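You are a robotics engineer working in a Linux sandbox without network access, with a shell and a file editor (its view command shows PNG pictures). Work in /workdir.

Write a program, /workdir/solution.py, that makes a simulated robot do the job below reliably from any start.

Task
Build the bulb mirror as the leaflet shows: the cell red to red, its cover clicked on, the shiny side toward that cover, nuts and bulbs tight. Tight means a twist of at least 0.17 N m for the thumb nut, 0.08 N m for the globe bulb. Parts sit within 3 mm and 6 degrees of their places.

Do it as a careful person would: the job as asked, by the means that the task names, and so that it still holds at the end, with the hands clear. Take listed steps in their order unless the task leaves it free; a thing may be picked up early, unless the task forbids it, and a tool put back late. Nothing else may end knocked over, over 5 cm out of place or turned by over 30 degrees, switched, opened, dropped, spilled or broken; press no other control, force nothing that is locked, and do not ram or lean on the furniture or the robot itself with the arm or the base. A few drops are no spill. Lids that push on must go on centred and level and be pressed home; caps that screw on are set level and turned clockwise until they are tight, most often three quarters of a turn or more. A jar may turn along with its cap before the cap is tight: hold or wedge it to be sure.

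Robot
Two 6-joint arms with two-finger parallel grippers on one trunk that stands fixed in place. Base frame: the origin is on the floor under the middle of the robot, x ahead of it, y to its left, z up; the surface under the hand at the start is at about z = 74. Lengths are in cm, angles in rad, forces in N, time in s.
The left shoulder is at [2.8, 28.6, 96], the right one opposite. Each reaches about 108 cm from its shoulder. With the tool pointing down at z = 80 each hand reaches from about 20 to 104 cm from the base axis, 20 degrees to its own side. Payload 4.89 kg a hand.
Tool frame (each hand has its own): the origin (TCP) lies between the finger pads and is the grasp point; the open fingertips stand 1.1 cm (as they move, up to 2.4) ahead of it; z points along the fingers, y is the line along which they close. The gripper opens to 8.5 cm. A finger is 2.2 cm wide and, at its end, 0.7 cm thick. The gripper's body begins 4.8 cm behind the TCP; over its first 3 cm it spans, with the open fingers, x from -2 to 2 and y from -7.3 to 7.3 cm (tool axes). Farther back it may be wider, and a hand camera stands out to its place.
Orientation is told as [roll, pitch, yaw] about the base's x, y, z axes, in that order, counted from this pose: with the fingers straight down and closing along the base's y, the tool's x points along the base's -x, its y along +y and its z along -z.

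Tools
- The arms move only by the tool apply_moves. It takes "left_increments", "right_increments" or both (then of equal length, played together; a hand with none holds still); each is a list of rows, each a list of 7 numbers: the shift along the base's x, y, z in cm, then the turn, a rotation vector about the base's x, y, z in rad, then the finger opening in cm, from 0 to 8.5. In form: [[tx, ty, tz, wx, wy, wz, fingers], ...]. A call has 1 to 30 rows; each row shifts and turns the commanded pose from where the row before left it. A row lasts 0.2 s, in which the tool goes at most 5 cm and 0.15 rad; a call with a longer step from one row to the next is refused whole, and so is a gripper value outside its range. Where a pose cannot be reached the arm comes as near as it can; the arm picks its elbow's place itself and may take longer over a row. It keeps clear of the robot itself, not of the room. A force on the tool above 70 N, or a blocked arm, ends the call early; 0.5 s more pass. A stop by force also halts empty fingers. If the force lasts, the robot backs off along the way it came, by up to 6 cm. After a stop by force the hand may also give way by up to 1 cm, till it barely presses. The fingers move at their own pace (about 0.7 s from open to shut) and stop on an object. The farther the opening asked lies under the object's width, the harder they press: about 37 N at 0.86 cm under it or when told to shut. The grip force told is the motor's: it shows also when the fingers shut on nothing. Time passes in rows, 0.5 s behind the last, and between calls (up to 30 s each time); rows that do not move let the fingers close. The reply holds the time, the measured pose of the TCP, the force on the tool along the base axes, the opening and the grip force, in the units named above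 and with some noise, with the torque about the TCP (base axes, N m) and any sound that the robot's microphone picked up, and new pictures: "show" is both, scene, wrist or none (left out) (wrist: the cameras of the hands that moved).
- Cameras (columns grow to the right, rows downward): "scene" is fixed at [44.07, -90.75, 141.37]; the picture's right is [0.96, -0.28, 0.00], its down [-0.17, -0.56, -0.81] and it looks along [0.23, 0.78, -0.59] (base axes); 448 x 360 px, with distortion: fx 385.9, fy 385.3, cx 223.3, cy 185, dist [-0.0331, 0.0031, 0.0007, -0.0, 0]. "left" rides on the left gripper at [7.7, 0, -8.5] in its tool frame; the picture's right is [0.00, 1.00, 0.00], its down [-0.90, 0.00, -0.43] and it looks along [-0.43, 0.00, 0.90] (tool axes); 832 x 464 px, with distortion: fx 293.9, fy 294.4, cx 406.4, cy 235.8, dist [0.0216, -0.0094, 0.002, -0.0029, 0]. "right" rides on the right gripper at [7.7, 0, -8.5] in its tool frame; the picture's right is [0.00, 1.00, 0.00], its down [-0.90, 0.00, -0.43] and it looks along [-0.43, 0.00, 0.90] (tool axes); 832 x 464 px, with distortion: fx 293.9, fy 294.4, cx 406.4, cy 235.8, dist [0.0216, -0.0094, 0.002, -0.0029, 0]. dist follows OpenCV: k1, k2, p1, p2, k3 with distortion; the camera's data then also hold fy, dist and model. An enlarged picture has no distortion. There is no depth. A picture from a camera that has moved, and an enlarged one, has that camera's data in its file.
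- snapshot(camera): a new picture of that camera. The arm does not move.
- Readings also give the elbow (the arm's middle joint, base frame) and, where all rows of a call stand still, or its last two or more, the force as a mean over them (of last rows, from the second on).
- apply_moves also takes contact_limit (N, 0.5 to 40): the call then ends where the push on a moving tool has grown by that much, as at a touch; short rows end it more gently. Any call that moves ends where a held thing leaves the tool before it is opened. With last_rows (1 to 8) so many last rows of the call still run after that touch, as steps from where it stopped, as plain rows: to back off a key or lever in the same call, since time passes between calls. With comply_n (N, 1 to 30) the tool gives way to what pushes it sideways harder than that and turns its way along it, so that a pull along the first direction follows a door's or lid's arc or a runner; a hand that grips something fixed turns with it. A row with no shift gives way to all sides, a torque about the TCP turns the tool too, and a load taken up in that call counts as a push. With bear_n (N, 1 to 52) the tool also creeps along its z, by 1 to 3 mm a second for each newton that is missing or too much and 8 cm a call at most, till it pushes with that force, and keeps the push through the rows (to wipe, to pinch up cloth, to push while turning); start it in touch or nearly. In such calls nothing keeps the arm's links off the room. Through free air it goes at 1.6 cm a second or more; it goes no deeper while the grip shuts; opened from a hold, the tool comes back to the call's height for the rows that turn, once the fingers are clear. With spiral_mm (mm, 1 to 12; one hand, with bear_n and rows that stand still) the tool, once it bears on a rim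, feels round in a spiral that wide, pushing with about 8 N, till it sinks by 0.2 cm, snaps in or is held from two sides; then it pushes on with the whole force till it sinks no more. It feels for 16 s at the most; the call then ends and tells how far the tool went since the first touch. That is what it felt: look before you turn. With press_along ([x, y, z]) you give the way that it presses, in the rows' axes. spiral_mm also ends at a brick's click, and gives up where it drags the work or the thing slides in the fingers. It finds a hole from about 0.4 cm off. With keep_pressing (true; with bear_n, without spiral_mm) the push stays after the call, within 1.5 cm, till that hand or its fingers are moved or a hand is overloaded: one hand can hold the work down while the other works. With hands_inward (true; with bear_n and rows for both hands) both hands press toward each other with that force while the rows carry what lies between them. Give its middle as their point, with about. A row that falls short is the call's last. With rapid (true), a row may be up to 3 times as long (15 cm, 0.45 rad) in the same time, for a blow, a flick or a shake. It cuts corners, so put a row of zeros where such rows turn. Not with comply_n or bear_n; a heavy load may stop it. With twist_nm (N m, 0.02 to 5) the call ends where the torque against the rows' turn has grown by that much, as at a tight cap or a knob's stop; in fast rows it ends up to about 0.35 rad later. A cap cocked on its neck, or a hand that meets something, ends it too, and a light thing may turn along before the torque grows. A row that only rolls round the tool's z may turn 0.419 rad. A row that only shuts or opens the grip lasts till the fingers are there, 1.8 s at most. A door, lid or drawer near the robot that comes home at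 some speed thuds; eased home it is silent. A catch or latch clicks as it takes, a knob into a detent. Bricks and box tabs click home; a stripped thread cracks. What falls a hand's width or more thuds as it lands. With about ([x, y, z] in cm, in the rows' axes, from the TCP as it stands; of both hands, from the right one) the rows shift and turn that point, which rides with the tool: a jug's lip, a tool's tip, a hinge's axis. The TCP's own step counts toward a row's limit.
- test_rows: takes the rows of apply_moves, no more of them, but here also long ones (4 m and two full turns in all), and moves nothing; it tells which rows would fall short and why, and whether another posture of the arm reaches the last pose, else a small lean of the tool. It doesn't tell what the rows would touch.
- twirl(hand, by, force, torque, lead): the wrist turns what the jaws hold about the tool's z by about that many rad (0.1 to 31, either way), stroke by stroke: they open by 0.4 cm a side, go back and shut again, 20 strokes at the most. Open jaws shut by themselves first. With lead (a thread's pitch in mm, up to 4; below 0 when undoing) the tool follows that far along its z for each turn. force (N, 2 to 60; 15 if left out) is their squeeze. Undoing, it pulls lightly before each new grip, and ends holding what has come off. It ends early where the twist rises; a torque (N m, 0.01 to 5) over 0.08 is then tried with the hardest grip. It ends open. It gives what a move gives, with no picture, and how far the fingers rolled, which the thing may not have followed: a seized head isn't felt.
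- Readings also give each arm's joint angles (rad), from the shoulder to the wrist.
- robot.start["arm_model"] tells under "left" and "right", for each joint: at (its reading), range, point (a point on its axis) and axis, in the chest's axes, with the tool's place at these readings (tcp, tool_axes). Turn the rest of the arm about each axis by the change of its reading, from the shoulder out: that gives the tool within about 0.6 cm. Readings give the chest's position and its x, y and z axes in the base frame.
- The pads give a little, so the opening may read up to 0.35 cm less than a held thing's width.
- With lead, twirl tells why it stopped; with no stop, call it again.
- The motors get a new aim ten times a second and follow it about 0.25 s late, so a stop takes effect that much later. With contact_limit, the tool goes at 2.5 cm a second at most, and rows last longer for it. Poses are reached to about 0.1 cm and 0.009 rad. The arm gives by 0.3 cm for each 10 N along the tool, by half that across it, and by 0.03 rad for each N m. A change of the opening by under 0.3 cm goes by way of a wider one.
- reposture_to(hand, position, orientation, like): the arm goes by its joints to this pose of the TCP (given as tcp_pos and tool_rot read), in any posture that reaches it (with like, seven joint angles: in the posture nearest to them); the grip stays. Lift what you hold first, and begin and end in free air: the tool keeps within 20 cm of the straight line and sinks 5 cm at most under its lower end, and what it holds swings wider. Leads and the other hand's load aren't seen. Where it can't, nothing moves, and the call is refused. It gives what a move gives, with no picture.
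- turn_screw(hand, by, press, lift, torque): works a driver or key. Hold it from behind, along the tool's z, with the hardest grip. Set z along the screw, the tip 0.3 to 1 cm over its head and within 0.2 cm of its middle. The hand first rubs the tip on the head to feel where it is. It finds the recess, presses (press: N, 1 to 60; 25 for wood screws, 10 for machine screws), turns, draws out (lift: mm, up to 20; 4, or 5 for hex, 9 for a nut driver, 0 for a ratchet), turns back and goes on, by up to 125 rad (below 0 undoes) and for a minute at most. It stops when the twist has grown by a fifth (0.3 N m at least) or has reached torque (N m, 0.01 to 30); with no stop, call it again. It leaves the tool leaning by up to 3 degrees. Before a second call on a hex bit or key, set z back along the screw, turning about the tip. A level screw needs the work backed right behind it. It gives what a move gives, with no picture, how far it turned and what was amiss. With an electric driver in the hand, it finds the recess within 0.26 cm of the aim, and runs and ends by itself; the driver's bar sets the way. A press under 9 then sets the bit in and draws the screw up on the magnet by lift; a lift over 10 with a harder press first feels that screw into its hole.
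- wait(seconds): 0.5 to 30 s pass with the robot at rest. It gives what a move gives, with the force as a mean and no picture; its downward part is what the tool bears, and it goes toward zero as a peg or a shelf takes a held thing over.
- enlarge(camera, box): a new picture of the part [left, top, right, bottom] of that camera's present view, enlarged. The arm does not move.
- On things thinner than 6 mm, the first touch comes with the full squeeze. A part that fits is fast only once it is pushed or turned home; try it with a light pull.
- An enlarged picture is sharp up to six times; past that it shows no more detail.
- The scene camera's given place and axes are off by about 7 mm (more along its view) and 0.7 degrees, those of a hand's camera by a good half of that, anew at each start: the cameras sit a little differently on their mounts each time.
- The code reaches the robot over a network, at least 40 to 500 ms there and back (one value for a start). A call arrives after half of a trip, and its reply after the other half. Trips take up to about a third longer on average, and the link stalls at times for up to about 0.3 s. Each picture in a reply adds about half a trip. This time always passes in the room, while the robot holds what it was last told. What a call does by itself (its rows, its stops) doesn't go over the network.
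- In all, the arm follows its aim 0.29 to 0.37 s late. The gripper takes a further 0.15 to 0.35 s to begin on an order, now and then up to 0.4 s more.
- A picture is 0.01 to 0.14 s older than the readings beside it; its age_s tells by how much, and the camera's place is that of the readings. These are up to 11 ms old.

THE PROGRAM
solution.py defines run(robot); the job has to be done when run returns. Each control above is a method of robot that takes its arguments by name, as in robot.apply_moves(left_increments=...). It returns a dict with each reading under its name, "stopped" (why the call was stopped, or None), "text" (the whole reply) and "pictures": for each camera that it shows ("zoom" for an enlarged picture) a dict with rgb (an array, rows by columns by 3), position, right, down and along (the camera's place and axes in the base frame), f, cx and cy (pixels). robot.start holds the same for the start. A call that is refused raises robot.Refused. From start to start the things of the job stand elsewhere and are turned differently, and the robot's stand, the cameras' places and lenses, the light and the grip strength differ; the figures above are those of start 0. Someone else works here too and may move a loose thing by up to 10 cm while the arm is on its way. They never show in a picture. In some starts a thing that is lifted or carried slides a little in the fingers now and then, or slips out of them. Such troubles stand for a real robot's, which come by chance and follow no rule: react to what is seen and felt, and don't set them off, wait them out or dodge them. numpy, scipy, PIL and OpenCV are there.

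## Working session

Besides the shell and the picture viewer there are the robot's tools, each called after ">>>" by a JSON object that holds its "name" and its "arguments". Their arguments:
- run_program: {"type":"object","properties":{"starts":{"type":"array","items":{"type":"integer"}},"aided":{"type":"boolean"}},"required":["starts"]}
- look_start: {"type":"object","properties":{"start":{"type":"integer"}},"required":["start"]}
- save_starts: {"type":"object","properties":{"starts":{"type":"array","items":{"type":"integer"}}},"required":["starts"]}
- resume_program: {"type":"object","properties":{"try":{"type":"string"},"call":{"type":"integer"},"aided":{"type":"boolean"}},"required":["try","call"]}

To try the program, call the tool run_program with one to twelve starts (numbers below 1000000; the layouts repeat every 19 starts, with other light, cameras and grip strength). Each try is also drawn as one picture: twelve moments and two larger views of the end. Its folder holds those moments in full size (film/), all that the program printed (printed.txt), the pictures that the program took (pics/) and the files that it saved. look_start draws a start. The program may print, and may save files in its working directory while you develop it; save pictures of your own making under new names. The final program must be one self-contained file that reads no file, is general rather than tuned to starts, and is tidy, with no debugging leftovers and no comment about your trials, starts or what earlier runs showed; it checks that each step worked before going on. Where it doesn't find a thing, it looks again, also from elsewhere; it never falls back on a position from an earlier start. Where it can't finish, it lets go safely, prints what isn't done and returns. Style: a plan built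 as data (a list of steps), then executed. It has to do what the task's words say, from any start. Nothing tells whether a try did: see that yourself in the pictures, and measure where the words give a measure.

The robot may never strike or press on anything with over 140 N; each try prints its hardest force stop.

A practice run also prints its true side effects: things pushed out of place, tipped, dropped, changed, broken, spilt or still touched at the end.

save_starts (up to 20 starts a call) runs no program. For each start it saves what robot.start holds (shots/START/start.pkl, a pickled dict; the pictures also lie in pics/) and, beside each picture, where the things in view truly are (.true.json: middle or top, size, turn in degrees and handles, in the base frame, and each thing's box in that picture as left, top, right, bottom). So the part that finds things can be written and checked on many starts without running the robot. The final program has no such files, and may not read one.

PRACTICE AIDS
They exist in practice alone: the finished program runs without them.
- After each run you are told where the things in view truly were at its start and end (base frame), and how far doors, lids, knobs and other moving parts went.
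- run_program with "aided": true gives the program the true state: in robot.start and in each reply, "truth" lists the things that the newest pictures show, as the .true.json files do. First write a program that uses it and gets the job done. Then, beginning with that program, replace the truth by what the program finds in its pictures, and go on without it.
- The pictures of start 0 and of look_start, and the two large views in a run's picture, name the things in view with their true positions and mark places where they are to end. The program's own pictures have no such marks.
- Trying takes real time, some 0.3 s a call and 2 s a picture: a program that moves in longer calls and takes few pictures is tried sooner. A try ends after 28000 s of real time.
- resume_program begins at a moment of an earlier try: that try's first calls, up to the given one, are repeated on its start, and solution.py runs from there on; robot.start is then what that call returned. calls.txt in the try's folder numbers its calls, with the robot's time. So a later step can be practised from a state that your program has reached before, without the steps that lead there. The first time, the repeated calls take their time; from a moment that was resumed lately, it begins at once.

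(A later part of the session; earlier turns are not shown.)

```bash
cd /workdir && cat src/d_vision.py
```

```text
# ---------------------------------------------------------------- pictures
# Ranges of log(red / green), log(blue / green) and log(green), all relative to the table top.
COLOURS = {
    "table": ((-0.06, 0.05), (-0.06, 0.07), (-1.0, 0.6)),
    "tray": ((-0.08, 0.06), (0.11, 0.32), (-1.0, 0.6)),
    "ground": ((-0.08, 0.06), (-0.06, 0.32), (-1.3, 0.6)),
    "white": ((0.07, 0.18), (0.05, 0.14), (0.05, 2.0)),
    "paper": ((0.07, 0.22), (0.03, 0.15), (-0.4, 2.0)),
    "cream": ((0.08, 0.18), (-0.02, 0.075), (-0.2, 2.0)),
    "milky": ((0.07, 0.18), (-0.02, 0.12), (-0.2, 2.0)),
    "pink": ((0.21, 0.6), (0.09, 0.27), (-1.8, 1.0)),
    "teal": ((-2.5, -0.2), (0.0, 0.35), (-1.3, 0.5)),
    "red": ((0.55, 4.0), (-0.05, 0.45), (-3.0, 0.3)),
    "brass": ((0.05, 0.6), (-1.8, -0.13), (-1.5, 1.0)),
    "copper": ((0.2, 0.7), (-0.15, 0.09), (-1.6, 0.6)),
    "dark": ((0.05, 0.35), (0.03, 0.25), (-3.0, -0.4)),
    "shiny": ((-3.0, 4.0), (-3.0, 3.0), (-0.45, 2.0)),
}
SOFTNESS = (0.04, 0.04, 0.25)


def tones(image):
    logs = np.log(cv2.GaussianBlur(image, (0, 0), 0.8) + 6)
    return np.stack([logs[..., 0] - logs[..., 1], logs[..., 2] - logs[..., 1], logs[..., 1]], -1)


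@dataclass
class Camera:
    """What is learnt about a hand's camera: how it really sits, and how it sees the table's colour."""
    correction: np.ndarray = field(default_factory=lambda: np.eye(4))
    table_tone: np.ndarray = field(default_factory=lambda: np.zeros(3))

    def balance(self, views):
        ground = lattice(np.arange(45, 90, 1.5), np.arange(-55, 55, 1.5), [TABLE])
        seen = np.vstack([view.sample(tones(view.image), ground)[view.sees(ground)] for view in views])
        guesses = seen[::len(seen) // 200 + 1]
        like = norm(seen[None, :, :2] - guesses[:, None, :2]) < 0.03
        self.table_tone = np.median(seen[like[like.sum(1).argmax()]], 0)


class View:
    """A picture, its camera's place, and the parts of the robot that may be in it."""

    def __init__(self, picture, camera, robot):
        left, _, right = np.linalg.svd(np.array([picture["right"], picture["down"], picture["along"]], float).T)
        self.told, self.camera, self.robot = frame(picture["position"], left @ right), camera, robot
        self.focal = np.array([picture["f"], picture.get("fy", picture["f"])], float)
        self.centre = np.array([picture["cx"], picture["cy"]], float) - 0.5
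        self.distortion = picture.get("dist")
        self.rgb = picture["rgb"]
        self.size = np.array(self.rgb.shape[1::-1])
        self.cache = {}

    @property
    def pose(self):
        return self.told @ self.camera.correction

    @property
    def eye(self):
        return self.pose[:3, 3]

    @property
    def image(self):
        return self.level(0)

    def level(self, halvings):
        if halvings not in self.cache:
            self.cache[halvings] = cv2.pyrDown(self.level(halvings - 1)) if halvings else self.rgb.astype(np.float32)
        return self.cache[halvings]

    def project(self, points):
        pose = self.pose
        local = (points - pose[:3, 3]) @ pose[:3, :3]
        flat = local[..., :2] / np.maximum(local[..., 2:], 0.05)
        if self.distortion is not None:
            k1, k2, p1, p2, k3 = self.distortion
            x, y, square = flat[..., 0], flat[..., 1], np.minimum((flat * flat).sum(-1), 4)
            gain = 1 + square * (k1 + square * (k2 + square * k3))
            flat = np.stack([x * gain + 2 * p1 * x * y + p2 * (square + 2 * x * x),
                             y * gain + 2 * p2 * x * y + p1 * (square + 2 * y * y)], -1)
        return flat * self.focal + self.centre

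    def frames(self, pixels, margin=0):
        return ((pixels >= margin) & (pixels <= self.size - 1 - margin)).all(-1)

    def index(self, pixels):
        whole = np.clip(pixels + 0.5, 0, self.size - 1).astype(int)
        return whole[..., 1], whole[..., 0]

    def sample(self, image, points):
        return image[self.index(self.project(points))]

    def sees(self, points):
        return self.frames(self.project(points)) & ~self.robot.hides(points, self.eye, 0.1)

    def colour(self, name):
        """How well each pixel fits a colour, from 0 to 255."""
        if name not in self.cache:
            low, high = np.array(COLOURS[name], np.float32).T
            tone = tones(self.image) - self.camera.table_tone.astype(np.float32)
            inside = (np.minimum(tone - low, high - tone) / np.float32(SOFTNESS)).min(-1)
            self.cache[name] = (255 * np.clip(0.5 + inside, 0, 1)).astype(np.uint8)
        return self.cache[name]

    def free_of(self, solids):
        """The pixels that none of the solids covers."""
        pixels = lattice(np.arange(0, self.size[0], 4), np.arange(0, self.size[1], 4))
        ends = carry(self.pose, 70 * np.c_[(pixels - self.centre) / self.focal, np.ones(len(pixels))])
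        covered = np.concatenate([solids.hides(part, self.eye, 0.25) for part in np.array_split(ends, 26)])
        coarse = covered.reshape(-1, (self.size[1] + 3) // 4).T
        return ~np.kron(coarse, np.ones((4, 4), bool))[:self.size[1], :self.size[0]]

    def forget(self):
        self.cache.clear()


def visible_edges(view, things, others):
    """The things' edges that show in a view, past each other, the other things and the robot."""
    eye, found = view.eye, []
    for thing in things:
        points, ways, out, outer = thing.kind.model.outline(carry(inverse(thing.pose), eye))
        axes = thing.pose[:3, :3].T
        found.append((carry(thing.pose, points), ways @ axes, out @ axes, outer))
    columns = [np.concatenate(column) for column in zip(*found)]
    keep = np.flatnonzero(view.frames(view.project(columns[0]), 5))
    for solids, grow in ((view.robot, 0.12), (solids_of(things), -0.03), (others, 0.06)):
        keep = keep[~solids.hides(columns[0][keep], eye, grow)]
    return [column[keep] for column in columns]


@dataclass
class Edges:
    """Model edges in one view, and how far outward of them (cm) the picture's edges lie."""
    points: np.ndarray
    out: np.ndarray
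    outer: np.ndarray
    miss: np.ndarray
    found: np.ndarray
    pixel: float

    def slopes(self, pivot):
        """How the edges move outward with a shift and a turn in the pivot's axes."""
        axes = pivot[:3, :3]
        return np.hstack([self.out @ axes, np.cross(self.points - pivot[:3, 3], self.out) @ axes])

    @property
    def weight(self):
        return min(1, 40 / (len(self.miss) + 1)) / (0.015 ** 2 + (0.5 * self.pixel) ** 2)

    @property
    def matched(self):
        return self.found & (np.abs(self.miss) < 0.03 + 1.1 * self.pixel)


def measure_edges(view, things, others, reach, by_hue=False):
    """Looks for an edge in the picture, or in its hue alone, across each model edge, up to reach cm to either side."""
    points, ways, out, outer = visible_edges(view, things, others)
    if len(points) < 5:
        return Edges(points[:0], out[:0], outer[:0], np.zeros(0), np.zeros(0, bool), 1.0)
    pixels = view.project(points)
    along = unit(view.project(points + 0.01 * ways) - pixels)
    across = along[:, ::-1] * [1, -1]
    scale = ((view.project(points + 0.01 * out) - pixels) * across).sum(1) / 0.01
    across, scale = across * np.sign(scale)[:, None], np.maximum(np.abs(scale), 1)
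    span = max(2.5, reach * np.median(scale))
    halvings = int(np.clip(np.ceil(np.log2(span / 9)), 0, 3))
    span /= 2 ** halvings
    steps = np.arange(-np.ceil(span) - 3, np.ceil(span) + 3.1, 0.5)
    line = pixels[:, None] / 2 ** halvings + steps[:, None] * across[:, None]
    profile = sum(cv2.remap(view.level(halvings), (line + side * along[:, None]).astype(np.float32), None, cv2.INTER_CUBIC,
                            borderMode=cv2.BORDER_REPLICATE) for side in (-1.5, 0, 1.5)) / 3
    if by_hue:
        profile = 500 * (profile + 10) / (profile + 10).sum(2, keepdims=True)
    slope = 2 * norm(gaussian_filter1d(profile, 1.7, axis=1, order=1))
    inner = slope[:, 1:-1]
    peaks = (inner > slope[:, :-2]) & (inner >= slope[:, 2:]) & (np.abs(steps[1:-1]) <= span) & (inner > 3.5)
    best = (peaks * np.sqrt(inner) * np.exp(-0.5 * (steps[1:-1] / (0.7 * span)) ** 2)).argmax(1) + 1
    before, top, after = (slope[np.arange(len(best)), best + k] for k in (-1, 0, 1))
    place = steps[best] + np.clip(0.25 * (before - after) / np.minimum(before - 2 * top + after, -1e-6), -0.25, 0.25)
    return Edges(points, out, outer, place * 2 ** halvings / scale, peaks.any(1), 1 / np.median(scale))


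def robust_step(measured, slopes, spread, so_far, reach):
    """The change that best lays the model edges on the measured ones, given how far it may spread.

    Each picture may also show its silhouettes a little fat or thin."""
    count = len(spread)
    slopes = np.vstack([np.hstack([part, np.outer(edges.outer, np.arange(len(measured)) == k)])
                        for k, (edges, part) in enumerate(zip(measured, slopes))])
    miss = np.concatenate([edges.miss for edges in measured])
    weight = np.concatenate([edges.weight * edges.found for edges in measured])
    width = np.concatenate([np.full(len(edges.miss), max(0.25 * reach, 0.8 * edges.pixel)) for edges in measured])
    prior = 1 / np.r_[spread, [0.01 + 0.3 * edges.pixel for edges in measured]] ** 2
    so_far, step = np.r_[so_far, np.zeros(len(measured))], np.zeros(len(prior))
    for _ in range(6):
        trusted = slopes.T * (weight / (1 + ((miss - slopes @ step) / width) ** 2))
        step = np.linalg.solve(trusted @ slopes + np.diag(prior), trusted @ miss - prior * so_far)
    return step[:count]


def edge_tally(things, views, others):
    """How many of the things' visible edges the pictures bear out, and how many there are; sharp views count more."""
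    measured = [measure_edges(view, things, others, 0.1) for view in views]
    return sum(np.array([edges.matched.sum(), len(edges.miss)]) * min(1, 0.04 / edges.pixel) for edges in measured)


def colour_share(things, views, others):
    """How well the things' colours show where they should."""
    votes = []
    for view, thing in product(views, things):
        model = thing.kind.model
        points, normals = carry(thing.pose, model.spots[:, :3]), model.spots[:, 3:] @ thing.pose[:3, :3].T
        shown = view.sees(points) & (~normals.any(1) | ((normals * unit(view.eye - points)).sum(1) > 0.15))
        for solids in (others, solids_of(other for other in things if other is not thing)):
            shown &= ~solids.hides(points, view.eye, -0.1)
        for name in set(model.colours[shown]):
            votes += list(view.sample(view.colour(name), points[shown & (model.colours == name)]) / 255)
    return (sum(votes) + 0.5) / (len(votes) + 1)


@dataclass
class Fit:
    change: np.ndarray
    matched: float = 0.0
    shown: float = 0.0
    colour: float = 0.0

    @property
    def edges(self):
        return self.matched / (self.shown + 3)

    @property
    def score(self):
        return self.edges + 0.4 * self.colour

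    @property
    def good(self):
        return self.edges > 0.5 and self.colour > 0.35


def ranked(readings):
    """(fit, ...) readings in the order of how much they explain; the first is given the benefit of the doubt."""
    most = max((reading[0].shown for reading in readings), default=0) + 1
    merit = [(1.7 * found.matched - found.shown) / most + 0.6 * found.colour + 0.03 * (k == 0)
             for k, (found, *_) in enumerate(readings)]
    return [readings[k] for k in np.argsort(merit)[::-1]]


def fit(things, views, others, pivot, spread, reach=0.4, tries=1):
    """Finds the rigid change that lays the things' edges on the pictures.

    spread tells how far they may shift and turn in the pivot's axes. The tries begin by hue and by brightness
    in turn; from the third on, they start elsewhere in the spread."""
    dice, best = np.random.default_rng(0), None
    for attempt in range(tries):
        state, now = dice.normal(size=6) * spread * (attempt > 1), reach
        for shrink in (1, 0.7, 0.6, 0.6, 0.6, 1):
            now = max(0.08, now * shrink)
            there = pivot @ twist(state)
            measured = [measure_edges(view, moved(things, there @ inverse(pivot)), others, now, now > 0.25 and attempt % 2 == 0)
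                        for view in views]
            for edges in measured if now > 0.25 else ():
                edges.found &= edges.outer | ~edges.outer.any()
            slopes = [edges.slopes(frame(there[:3, 3], pivot[:3, :3])) for edges in measured]
            step = robust_step(measured, slopes, spread, state, now)
            state = np.r_[state[:3] + step[:3], rotvec(rot(step[3:]) @ rot(state[3:]))]
        change = pivot @ twist(state) @ inverse(pivot)
        placed = moved(things, change)
        found = Fit(change, *edge_tally(placed, views, others), colour_share(placed, views, others))
        if best is None or found.score > best.score + 0.01:
            best = found
        if best.edges > 0.8 and best.good:
            break
    return best


ON_TABLE = np.array([0.5, 0.5, 0.003, 3e-4, 3e-4, 0.04])
LOOSE = np.array([0.4, 0.4, 0.4, 0.12, 0.12, 0.2])
LEVEL = np.array([1, 1, 1, 0.01, 0.01, 1])
MOUNTING = np.array([0.3, 0.3, 0.6, 0.008, 0.008, 0.008])


def calibrate(foot, views, others, reaches):
    """Adjusts the foot's place and the cameras' mountings together, till all views agree."""
    cameras = list({id(view.camera): view.camera for view in views}.values())
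    for reach in reaches:
        pivot = frame(foot.pose[:3, 3])
        measured = [measure_edges(view, [foot], others, reach) for view in views]
        slopes = [np.hstack([edges.slopes(pivot)] + [-edges.slopes(view.pose) * (view.camera is camera) for camera in cameras])
                  for view, edges in zip(views, measured)]
        so_far = np.concatenate([np.zeros(6)] + [np.r_[c.correction[:3, 3], rotvec(c.correction)] for c in cameras])
        spread = np.concatenate([ON_TABLE * [1, 1, 0.01, 0.01, 0.01, 1]] + [MOUNTING] * len(cameras))
        step = robust_step(measured, slopes, spread, so_far, reach).reshape(-1, 6)
        foot.pose = pivot @ twist(step[0]) @ inverse(pivot) @ foot.pose
        for camera, change in zip(cameras, step[1:]):
            camera.correction = camera.correction @ twist(change)


class Atlas:
    """Maps of where, at any height over a stretch of the table, the views agree on a colour."""

    def __init__(self, views, low, high, step=0.5):
        self.views, self.step = views, step
        self.xs, self.ys = (np.arange(low[k], high[k], step) for k in (0, 1))
        self.grid = np.stack(np.meshgrid(self.xs, self.ys, [0], indexing="ij"), -1)[:, :, 0]
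        self.clear = [view.free_of(view.robot) for view in views]
        self.pixels, self.covers = {}, {}

    def unexplained(self, colour, known):
        """For each view, the pixels whose colour is not that of a known thing."""
        masks = list(self.clear)
        for thing in known:
            if thing.kind in (LEAFLET, PANEL) or colour in thing.kind.model.colours or (
                    colour in ("cream", "paper") and "white" in thing.kind.model.colours):
                if thing not in self.covers:
                    self.covers[thing] = [view.free_of(solids_of([thing])) for view in self.views]
                masks = [mask & free for mask, free in zip(masks, self.covers[thing])]
        return masks

    def layer(self, colour, height, masks):
        if height not in self.pixels:
            spots = [view.project(self.grid + height * EZ) for view in self.views]
            self.pixels[height] = [(np.ravel_multi_index(view.index(at), view.size[::-1]).astype(np.int32), view.frames(at))
                                   for view, at in zip(self.views, spots)]
        votes, voters = 0, 0.3
        for view, mask, (index, framed) in zip(self.views, masks, self.pixels[height]):
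            counts = framed & mask.ravel()[index]
            votes, voters = votes + counts * view.colour(colour).ravel()[index].astype(np.float32), voters + counts
        return (votes / voters / 255).astype(np.float32)

    def search(self, things, known, turns, count, apart=2.0):
        """The best places for things that stand together around the origin, as (score, shift and turn)."""
        points = np.vstack([carry(thing.pose, thing.kind.model.spots[:, :3]) for thing in things])
        colours = np.concatenate([thing.kind.model.colours for thing in things])
        facing = np.concatenate([thing.kind.model.spots[:, 3:] @ thing.pose[2, :3] for thing in things]) > -0.5
        points, colours = points[facing], colours[facing]
        if "ground" not in colours:
            skin = things[0].skin()
            skin = skin[skin[:, 2] < points[:, 2].max() + 2]
            margin = 0.4 + 0.15 * np.ptp(skin[:, 2])
            low, high = skin.min(0) - margin, skin.max(0) + margin
            around = circle(20) / np.abs(circle(20)).max(1, keepdims=True) * (high - low) / 2 + (low + high) / 2
            around[:, 2] = np.percentile(points[:, 2], 90)
            points, colours = np.vstack([points, around]), np.append(colours, ["ground"] * len(around))
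        shares = np.where(colours == "ground", 1 / (colours == "ground").sum(), 1 / (colours != "ground").sum())
        masks = {name: self.unexplained(name, known) for name in set(colours)}
        keys = [(name, round(height / 0.7) * 0.7) for name, height in zip(colours, points[:, 2])]
        border = int(norm(points[:, :2]).max() / self.step) + 2
        layers = {key: np.pad(self.layer(*key, masks[key[0]]), border) for key in set(keys)}
        rows, columns = self.grid.shape[:2]
        best, best_turn = np.zeros((rows, columns), np.float32), np.zeros((rows, columns))
        for turn in turns:
            cells = border + np.round(carry(turned(EZ, turn), points)[:, :2] / self.step).astype(int)
            inside, outside = np.zeros((2, rows, columns), np.float32)
            for key, share, (i, j) in zip(keys, shares.astype(np.float32), cells):
                total = outside if key[0] == "ground" else inside
                total += share * layers[key][i:i + rows, j:j + columns]
            score = inside * (0.1 + 0.9 * outside)
            best_turn[score > best] = turn
            best = np.maximum(best, score)
        found = []
        for _ in range(count):
            i, j = np.unravel_index(best.argmax(), best.shape)
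            found.append((float(best[i, j]), frame(self.grid[i, j]) @ turned(EZ, best_turn[i, j])))
            best[norm(self.grid - self.grid[i, j]) < apart] = 0
        return found


def lying(kind, rest, floor):
    """The pose of a thing that lies in a given way at a given height, with its middle over the origin."""
    thing = Thing(kind, rest)
    lowest = 0 if kind is LEAFLET else thing.skin()[:, 2].min()
    return shifted(rest, [-thing.middle[0], -thing.middle[1], floor - lowest])


def best_reading(kind, pose, views, others, spread, reach=0.4, tries=1, fallen=False):
    """Fits a thing from a first guess, also turned in the ways that look nearly the same: (fit, pose)."""
    found, guesses = [], [(pose @ turn, spread) for turn in kind.mistakable + kind.overturned * fallen]
    count = max(1, tries // len(guesses))
    if kind is BULB:
        turns = [UPRIGHT] + [turn @ kind.rests[1] for turn in ANY_SPIN] * fallen
        guesses = [(frame(carry(pose, GLOBE)) @ turn @ frame(-GLOBE), spread * LEVEL) for turn in turns] + guesses
    for guess, freedom in guesses:
        thing = Thing(kind, guess)
        result = fit([thing], views, others, frame(thing.middle), freedom, reach, count if freedom is spread else 1)
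        found.append((result, result.change @ guess))
    return ranked(found)[0]
```

```bash
cd /workdir && cat src/e_scene.py src/f_arms.py
```

```text
# ---------------------------------------------------------------- the scene
FACING_THE_ROBOT = range(-134, -45, 4)


class Trouble(Exception):
    """A step did not go as it should; it can be tried anew."""


class Scene:
    """What is known of the table and of the things on it."""

    def __init__(self):
        self.low, self.high = np.array([20.0, -85.0]), np.array([125.0, 85.0])
        self.furniture, self.built, self.loose = [], [], []
        self.tried = []  # the tool's poses at which the fingers have been closed on loose parts

    @property
    def foot(self):
        return self.built[0]

    @property
    def things(self):
        return self.furniture + self.built + self.loose

    def solids(self, without=()):
        return solids_of(thing for thing in self.things if thing not in without)

    def obstacles(self, without=()):
        """The things, the table, the unknown room beside and behind it, and the robot's trunk."""
        room, (near, right), (far, left) = Model(), self.low, self.high
        room.solid([near - 1, -150, 0], [200, 150, TABLE])
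        room.solid([near - 1, left + 8, 0], [200, 150, 115])
        room.solid([near - 1, -150, 0], [200, right - 8, 115])
        room.solid([far - 1, -150, 0], [200, 150, 200])
        room.solid([-20, -30, 0], [16, 30, 110])
        return Solids([(room, UPRIGHT)] + [(thing.kind.model, thing.pose) for thing in self.things if thing not in without])

    def skyline(self, without=()):
        """The height of the tallest thing that might have been moved."""
        return max((thing.skin()[:, 2].max() for thing in self.built + self.loose if thing not in without), default=TABLE)

    def around(self, step):
        """Points on what is built, near the seat of a step."""
        part = Thing(step.kind, self.foot.pose @ step.seat)
        points = np.vstack([thing.skin() for thing in self.built])
        return points[norm(points - part.middle) < norm(part.skin() - part.middle).max() + 7]

    def find_table(self, views):
        atlas = Atlas(views, self.low, self.high, 1.0)
        green = (atlas.layer("table", TABLE, atlas.clear) > 0.6).astype(np.uint8)
        cells = atlas.grid[cv2.morphologyEx(green, cv2.MORPH_OPEN, np.ones((5, 5))) > 0][:, :2]
        if len(cells) < 1000:
            raise Trouble("the table is not to be seen")
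        self.low, self.high = cells.min(0), cells.max(0)

    def chart(self, views):
        return Atlas(views, self.low, self.high)

    def find_furniture(self, atlas):
        """Finds the leaflet on its stand and the trays. They only matter as obstacles."""
        self.furniture = []
        for kinds in ([LEAFLET], [BULB_TRAY, FRAME_TRAY]):
            pose, others = lying(kinds[0], kinds[0].rests[0], TABLE), self.solids()
            found = atlas.search([Thing(kinds[0], pose)], [], FACING_THE_ROBOT, len(kinds), 20)
            places = [change @ pose for score, change in found if score > 0.35]
            readings = [[(kind, *best_reading(kind, place, atlas.views, others, ON_TABLE, 1.0, 4))
                         for kind, place in zip(order, places)] for order in permutations(kinds)]
            best = max(readings, key=lambda reading: sum(result.edges for _, result, _ in reading))
            self.furniture += [Thing(kind, place) for kind, _, place in best]

    def find_foot(self, atlas):
        """Looks for the foot, with what is built on it; tells whether it was found."""
        built = moved(self.built, frame(TABLE * EZ) @ inverse(self.foot.pose)) if self.built else [Thing(FOOT, frame(TABLE * EZ))]
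        others, found = self.solids(self.built), []
        for score, change in atlas.search(built, self.furniture, range(0, 360, 4), 3):
            for turn in FOOT.mistakable if score > 0.15 else ():
                guess = moved(built, change @ turn)
                result = fit(guess, atlas.views, others, guess[0].pose, ON_TABLE, 0.9)
                found.append((result, moved(guess, result.change)))
        result, placed = max(found, key=lambda entry: entry[0].score, default=(Fit(UPRIGHT), None))
        if result.score < 0.5:
            return False
        self.built = self.built or placed
        for thing, there in zip(self.built, placed):
            thing.pose = there.pose
        return True

    def guesses(self, kind, atlas, count, anyhow):
        """Poses at which the colours suggest a part: lying as usual, or anyhow and also on top of the foot."""
        trays = sorted((thing for thing in self.furniture if thing.kind is not LEAFLET), key=lambda tray: tray.kind is BULB_TRAY)
        found = [(1.0, tray.pose @ turn @ PANEL_CLIPS) for turn in QUARTERS[:4 if anyhow else 1] for tray in trays if kind is PANEL]
        found += [(0.3, self.foot.pose @ step.seat) for step in PLAN[len(self.built) - 1:][:3] if anyhow and step.kind is kind]
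        floors = (0.25, 2.2, 4.7) if anyhow else (0.25, 0.95) if kind is BAR else (0.25,)
        for rest, floor in product(kind.rests if anyhow else kind.rests[:kind.usual], floors):
            pose = lying(kind, rest, TABLE + floor)
            turns = [0] if kind.alike is ANY_SPIN and abs(rest[2, 2]) > 0.99 else range(0, 360, 5 if kind in (BAR, PANEL) else 12)
            for score, change in atlas.search([Thing(kind, pose)], self.things, turns, 2 * count + 1):
                on_foot = (np.abs(carry(inverse(self.foot.pose), change[:3, 3])[:2]) < (12, 5)).all()
                on_tray = any(np.abs(carry(inverse(tray.pose), change[:3, 3])[:2]).max() < 12 for tray in trays)
                if score > 0.2 and (floor < 1 or on_foot):
                    found.append((score, shifted(change @ pose, (0.5 * on_tray - 0.25) * (floor < 1) * EZ)))
        return [pose for _, pose in sorted(found, key=lambda entry: -entry[0])[:3 * count + 9 * anyhow + 2]]

    def find_parts(self, kind, atlas, count, anyhow=False):
        """Adds up to count loose parts of a kind that are not known yet, and returns them."""
        others, places, found = self.solids(), [], []
        for pose in self.guesses(kind, atlas, count, anyhow):
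            if anyhow or kind.usual > 1 or sum(place[0][0].edges > 0.8 for place in places) < count:
                reading = best_reading(kind, pose, atlas.views, others, LOOSE, 0.6, 5)
                part = Thing(kind, reading[1])
                if reading[0].good and part.skin()[:, 2].min() > TABLE - 0.8:
                    same = [place for place in places if norm(Thing(kind, place[0][1]).middle - part.middle) < 2.0]
                    if same:
                        same[0].append(reading)
                    else:
                        places.append([reading])
        for _, pose in ranked([ranked(place)[0] for place in places]):
            part = Thing(kind, pose, list(atlas.views))
            apart = np.median(self.solids().distance(carry(pose, kind.model.spots[:, :3]))) > 0.2
            if len(found) < count and apart:
                found.append(part)
                self.loose.append(part)
        return found

    def free_spot(self, part, shoulder):
        """The bare stretch of table, within easy reach of a shoulder, that is farthest from everything else."""
        low, high = np.maximum(self.low + 9, (38, -48)), np.minimum(self.high - 9, (82, 48))
        spots = lattice(np.arange(low[0], high[0], 2), np.arange(low[1], high[1], 2), [TABLE + 0.4])
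        room = self.solids([part]).distance(spots, 12) - 0.03 * norm(spots - part.middle)
        room -= 0.5 * np.maximum(0, norm(spots[:, :2] - shoulder[:2]) - 70)
        return spots[room.argmax()] * [1, 1, 0]


# ---------------------------------------------------------------- the arms
ROLL_LIMIT = 2.88
SHARP = 0.035  # the size of a pixel, on the thing looked at, that will do for measuring
LINK_RADII = np.array([7.0] * 5 + [7.5] * 3 + [6.0] * 9 + [6.3] * 4 + [4.5] * 2)
CAMERA = camera_model()


class Arm:
    """An arm's kinematics, for many poses at once. The last joint rolls the tool about its own axis."""

    def __init__(self, model, chest):
        self.moving = np.flatnonzero(np.any(model["axis"], 1))
        self.home, self.limits = (np.array(model[key])[self.moving] for key in ("at", "range"))
        self.points = carry(chest, np.array(model["point"])[self.moving])
        self.axes = unit(np.array(model["axis"])[self.moving]) @ chest[:3, :3].T
        self.tool = chest @ frame(model["tcp"], rot(rotvec(np.array(model["tool_axes"]).T)))
        self.clockwise = np.sign(self.axes[5] @ self.tool[:3, 2])

    def chain(self, joints):
        """The joints' points and axes, and the tool's pose."""
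        link, points, axes = frame(np.zeros((len(joints), 3))), [], []
        for point, axis, angle in zip(self.points, self.axes, (joints - self.home).T):
            points.append(carry(link, point))
            axes.append(link[:, :3, :3] @ axis)
            turn = rot(angle[:, None] * axis)
            link = link @ frame(point - turn @ point, turn)
        return np.stack(points, 1), np.stack(axes, 1), link @ self.tool

    def solve(self, poses):
        """Joint angles for tool poses, and which poses are comfortably within reach."""
        joints = np.tile(self.home, (len(poses), 1))
        for _ in range(24):
            points, axes, tool = self.chain(joints)
            ahead, axes = tool[:, None, :3, 2], axes[:, :5]
            miss = np.hstack([poses[:, :3, 3] - tool[:, :3, 3], 25 * np.cross(tool[:, :3, 2], poses[:, :3, 2])])
            if norm(miss).max() < 1e-3:
                break
            slopes = np.concatenate([np.cross(axes, tool[:, None, :3, 3] - points[:, :5]),
                                     25 * (axes - ahead * (axes * ahead).sum(2, keepdims=True))], 2)
            step = np.linalg.solve(slopes @ slopes.swapaxes(1, 2) + 2 * np.eye(5), slopes @ miss[..., None])[..., 0]
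            joints[:, :5] += step * np.minimum(1, 0.3 / (np.abs(step).max(1, keepdims=True) + 1e-12))
        roll = np.arctan2((poses[:, :3, 0] * tool[:, :3, 1]).sum(1), (poses[:, :3, 0] * tool[:, :3, 0]).sum(1))
        joints[:, 5] = wrap(joints[:, 5] + self.clockwise * roll)
        within = ((joints > self.limits[:, 0] + 0.05) & (joints < self.limits[:, 1] - 0.05)).all(1)
        easy = (joints[:, 2] > 0.3) & (joints[:, 2] < 2.66) & (np.abs(np.sin(joints[:, 4])) > 0.35)
        return joints, (norm(miss) < 0.05) & within & easy

    def roll(self, poses):
        """How far the wrist is rolled clockwise at these poses."""
        return self.clockwise * self.solve(poses)[0][:, 5]

    def rolled(self, poses, rolls):
        """The same poses with the wrist rolled to given angles."""
        return poses @ frame(axes=rot((rolls - self.roll(poses))[:, None] * EZ))

    def links(self, joints):
        """Middles of the balls (LINK_RADII) that enclose the arm."""
        points, _, tool = self.chain(joints)
        top, flange = carry(tool, [0, 0, -24]), carry(tool, [0, 0, -15])
        inward = unit(points[:, 1] - points[:, 0])
        limbs = ((points[:, 1], points[:, 2] + 13 * inward, 5), (points[:, 2] + 22 * inward, points[:, 2] + inward, 3),
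                 (points[:, 2], points[:, 3], 9), (points[:, 3], points[:, 4], 2), (points[:, 4], top, 2), (top, flange, 2))
        return np.stack([start + (end - start) * (k + 1) / count for start, end, count in limbs for k in range(count)], 1)


@lru_cache(maxsize=None)
def hand_skin(opening):
    """Points all over a hand, and the margin that each needs: the fingers may come closer to things than the rest."""
    model = Model()
    model.solids = gripper_model(opening).solids[[0, 1, 3, 4]]
    fingers, body = model.skin(0.6), np.vstack([gripper_model(opening).skin(1.3), CAMERA.skin(1.3)])
    points = np.vstack([fingers, body[body[:, 2] < tip_reach(opening) - 4.2]])
    return points, np.where(np.arange(len(points)) < len(fingers), 0, 0.45)


def hand_room(obstacles, poses, opening):
    """How much room a hand has at each pose, up to 2.5 cm."""
    points, margins = hand_skin(round(opening, 1))
    chunks = np.array_split(poses.reshape(-1, 4, 4), poses.size // 1600 + 1)
    room = np.concatenate([(obstacles.distance(carry(chunk, points)) - margins).min(1) for chunk in chunks])
    return room.reshape(poses.shape[:-2])


def backed_off(poses, distances):
    """Each pose drawn back along its tool's axis by each distance."""
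    return poses[..., None, :, :] @ frame(-np.array(distances, float)[:, None] * EZ)


class Hand:
    """One arm with its gripper and camera: its readings, its plain moves and its pictures."""

    def __init__(self, link, side):
        self.link, self.side, self.camera = link, side, Camera()
        start = link.reading
        self.arm = Arm(start["arm_model"][side], frame(start["chest position"], np.array(start["chest axes"]).T))
        self.aim, self.opening = self.pose, min(8.5, self.width)
        self.lens = start["pictures"][side]
        self.mount = inverse(self.pose) @ View(self.lens, self.camera, None).told
        self.load, self.hold = None, None  # the part in the fingers, and its Hold
        self.held, self.source = None, None  # its pose in the tool's frame, and the pose that it was taken from

    def read(self, name):
        return np.array(self.link.reading[f"{self.side}_{name}"], float)

    @property
    def pose(self):
        return frame(self.read("tcp_pos"), Rotation.from_euler("xyz", self.read("tool_rot")).as_matrix() @ DOWN)

    @property
    def width(self):
        return float(self.read("grip_width"))

    @property
    def other(self):
        return next(hand for hand in self.link.hands if hand is not self)

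    def pinches(self, width):
        return self.read("finger_force") > 2 and max(0.3 * width, width - 0.55) < self.width < width + 0.45

    def bulk(self, pose=None, camera=True):
        """The arm and hand as placed models, now or at another pose."""
        pose, links = self.pose if pose is None else pose, Model()
        for middle, radius in zip(self.arm.links(self.arm.solve(pose[None])[0])[0], LINK_RADII):
            links.solid(middle - radius, middle + radius, BALL)
        return [(gripper_model(round(self.width, 1)), pose)] + [(CAMERA, pose), (links, UPRIGHT)] * camera

    def arm_room(self, obstacles, poses):
        """How much room the arm has at each pose; less than none where it is out of reach."""
        joints, reached = self.arm.solve(poses)
        room = (obstacles.distance(self.arm.links(joints), 12) - LINK_RADII)[:, 3:].min(1)
        return np.where(reached & (np.abs(joints[:, 5]) < ROLL_LIMIT + 0.1), room, -9)

    def play(self, poses, **options):
        """Runs through the poses, one to a row. Tells whether the move was stopped or fell short.

        The arm strays a little on a long way and jitters at each stop, so the aim is drawn toward where it arrives."""
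        start, stopped = self.aim, False
        for first in range(0, len(poses), 30):
            rows = []
            for pose in poses[first:first + 30]:
                rows.append([*map(float, pose[:3, 3] - self.aim[:3, 3]), *map(float, rotvec(pose @ inverse(self.aim))), self.opening])
                self.aim = pose
            stopped = bool(self.link.call("apply_moves", **{f"{self.side}_increments": rows}, **options)["stopped"])
            if not stopped and gap(self.pose, self.aim)[0] > 0.9:
                self.link.call("wait", seconds=1)
                stopped = gap(self.pose, self.aim)[0] > 0.9
            if stopped:
                self.aim = self.pose
                break
        self.aim = shifted(self.aim, min(1, 0.45 + gap(start, self.aim)[0] / 12) * (self.pose - self.aim)[:3, 3])
        if self.load:
            self.load.pose = self.pose @ self.held
        return stopped

    def way_to(self, goal, step):
        distance, angle = gap(self.aim, goal)
        return between(self.aim, goal, int(max(distance / step, angle / 0.14)) + 1)

    def slide(self, goal, step=2.0, **options):
        """Goes straight to a pose. Tells whether the move was stopped."""
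        return self.play([*self.way_to(goal, step), goal], **options)

    def rest(self, rows=2):
        self.play([self.aim] * rows)

    def settle(self, goal):
        """Makes sure that the hand has come to the goal."""
        for _ in range(3):
            distance, angle = gap(self.pose, goal)
            if distance < 0.9 and angle < 0.025:
                return
            self.rest(3)
            self.aim = self.pose
            if gap(self.aim, goal)[0] < 3:
                self.slide(goal, 1.0)
        self.aim = self.pose
        raise Trouble(f"the {self.side} arm did not reach its goal")

    def grip(self, opening):
        """Moves the fingers and waits till they are there, or press on something."""
        closing, self.opening = opening < self.width, float(np.clip(opening, 0, 8.5))
        for _ in range(4):
            self.rest(3)
            if abs(self.width - self.opening) < 0.12 or (closing and self.read("finger_force") > 2):
                return

    def pinch(self, width, force):
        """Closes the fingers on a thing of a known width, with about that force or with all they have."""
        self.grip(max(0, width - 0.1 - 1.05 * force / self.link.strength))

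    def let_go(self, opening):
        self.load = None
        self.grip(opening)

    def view_from(self, pose, picture=None, robot=None):
        """A picture as a view; without one, the view that the camera would have from a pose."""
        view = View(picture or self.lens, self.camera, Solids(self.bulk(pose, False) + (robot or self.other.bulk())))
        if picture is None:
            view.told = pose @ self.mount
        return view

    def glance(self):
        return self.view_from(self.pose, self.link.call("snapshot", camera=self.side)["pictures"][self.side])

    def look(self, points):
        """Enlarged pictures that, side by side, show what is to be seen of some points."""
        whole, views = self.view_from(self.pose), []
        seen = whole.sees(points)
        points = points[seen] if seen.any() else points
        pixels = np.clip(whole.project(points), 0, whole.size)
        zoom = np.clip(np.median(norm(points - whole.eye)) / whole.focal[0] / SHARP, 1, 6)
        low, span = pixels.min(0) - 16, np.ptp(pixels, axis=0) + 32
        counts = np.clip(np.ceil(span * zoom / whole.size - 0.4), 1, (2, 3))
        half = np.clip(span / counts / 2 + 2, whole.size / 12, whole.size / 2 - 1)
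        for tile, filled in zip(*np.unique((pixels - low) * counts // span, axis=0, return_counts=True)):
            if filled > 0.06 * len(points):
                middle = np.clip(low + (tile + 0.5) * span / counts, half, whole.size - 1 - half)
                box = [int(edge) for edge in (*(middle - half), *(middle + half))]
                views.append(self.view_from(self.pose, self.link.call("enlarge", camera=self.side, box=box)["pictures"]["zoom"]))
        return views


class Link:
    """The line to the robot, and its latest readings."""

    def __init__(self, robot):
        self.robot, self.reading, self.sounds = robot, dict(robot.start), ""
        self.strength = 15.0  # the hardest grip read so far
        self.hands = [Hand(self, side) for side in ("left", "right")]

    def call(self, control, **arguments):
        try:
            reply = getattr(self.robot, control)(**arguments)
        except self.robot.Refused as refusal:
            for hand in self.hands:
                hand.aim = hand.pose
            raise Trouble(f"the robot refused a call: {refusal}") from refusal
        self.reading.update(reply)
        self.sounds += str(reply.get("heard") or "")
        self.strength = max(self.strength, *(hand.read("finger_force") for hand in self.hands))
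        return reply
```

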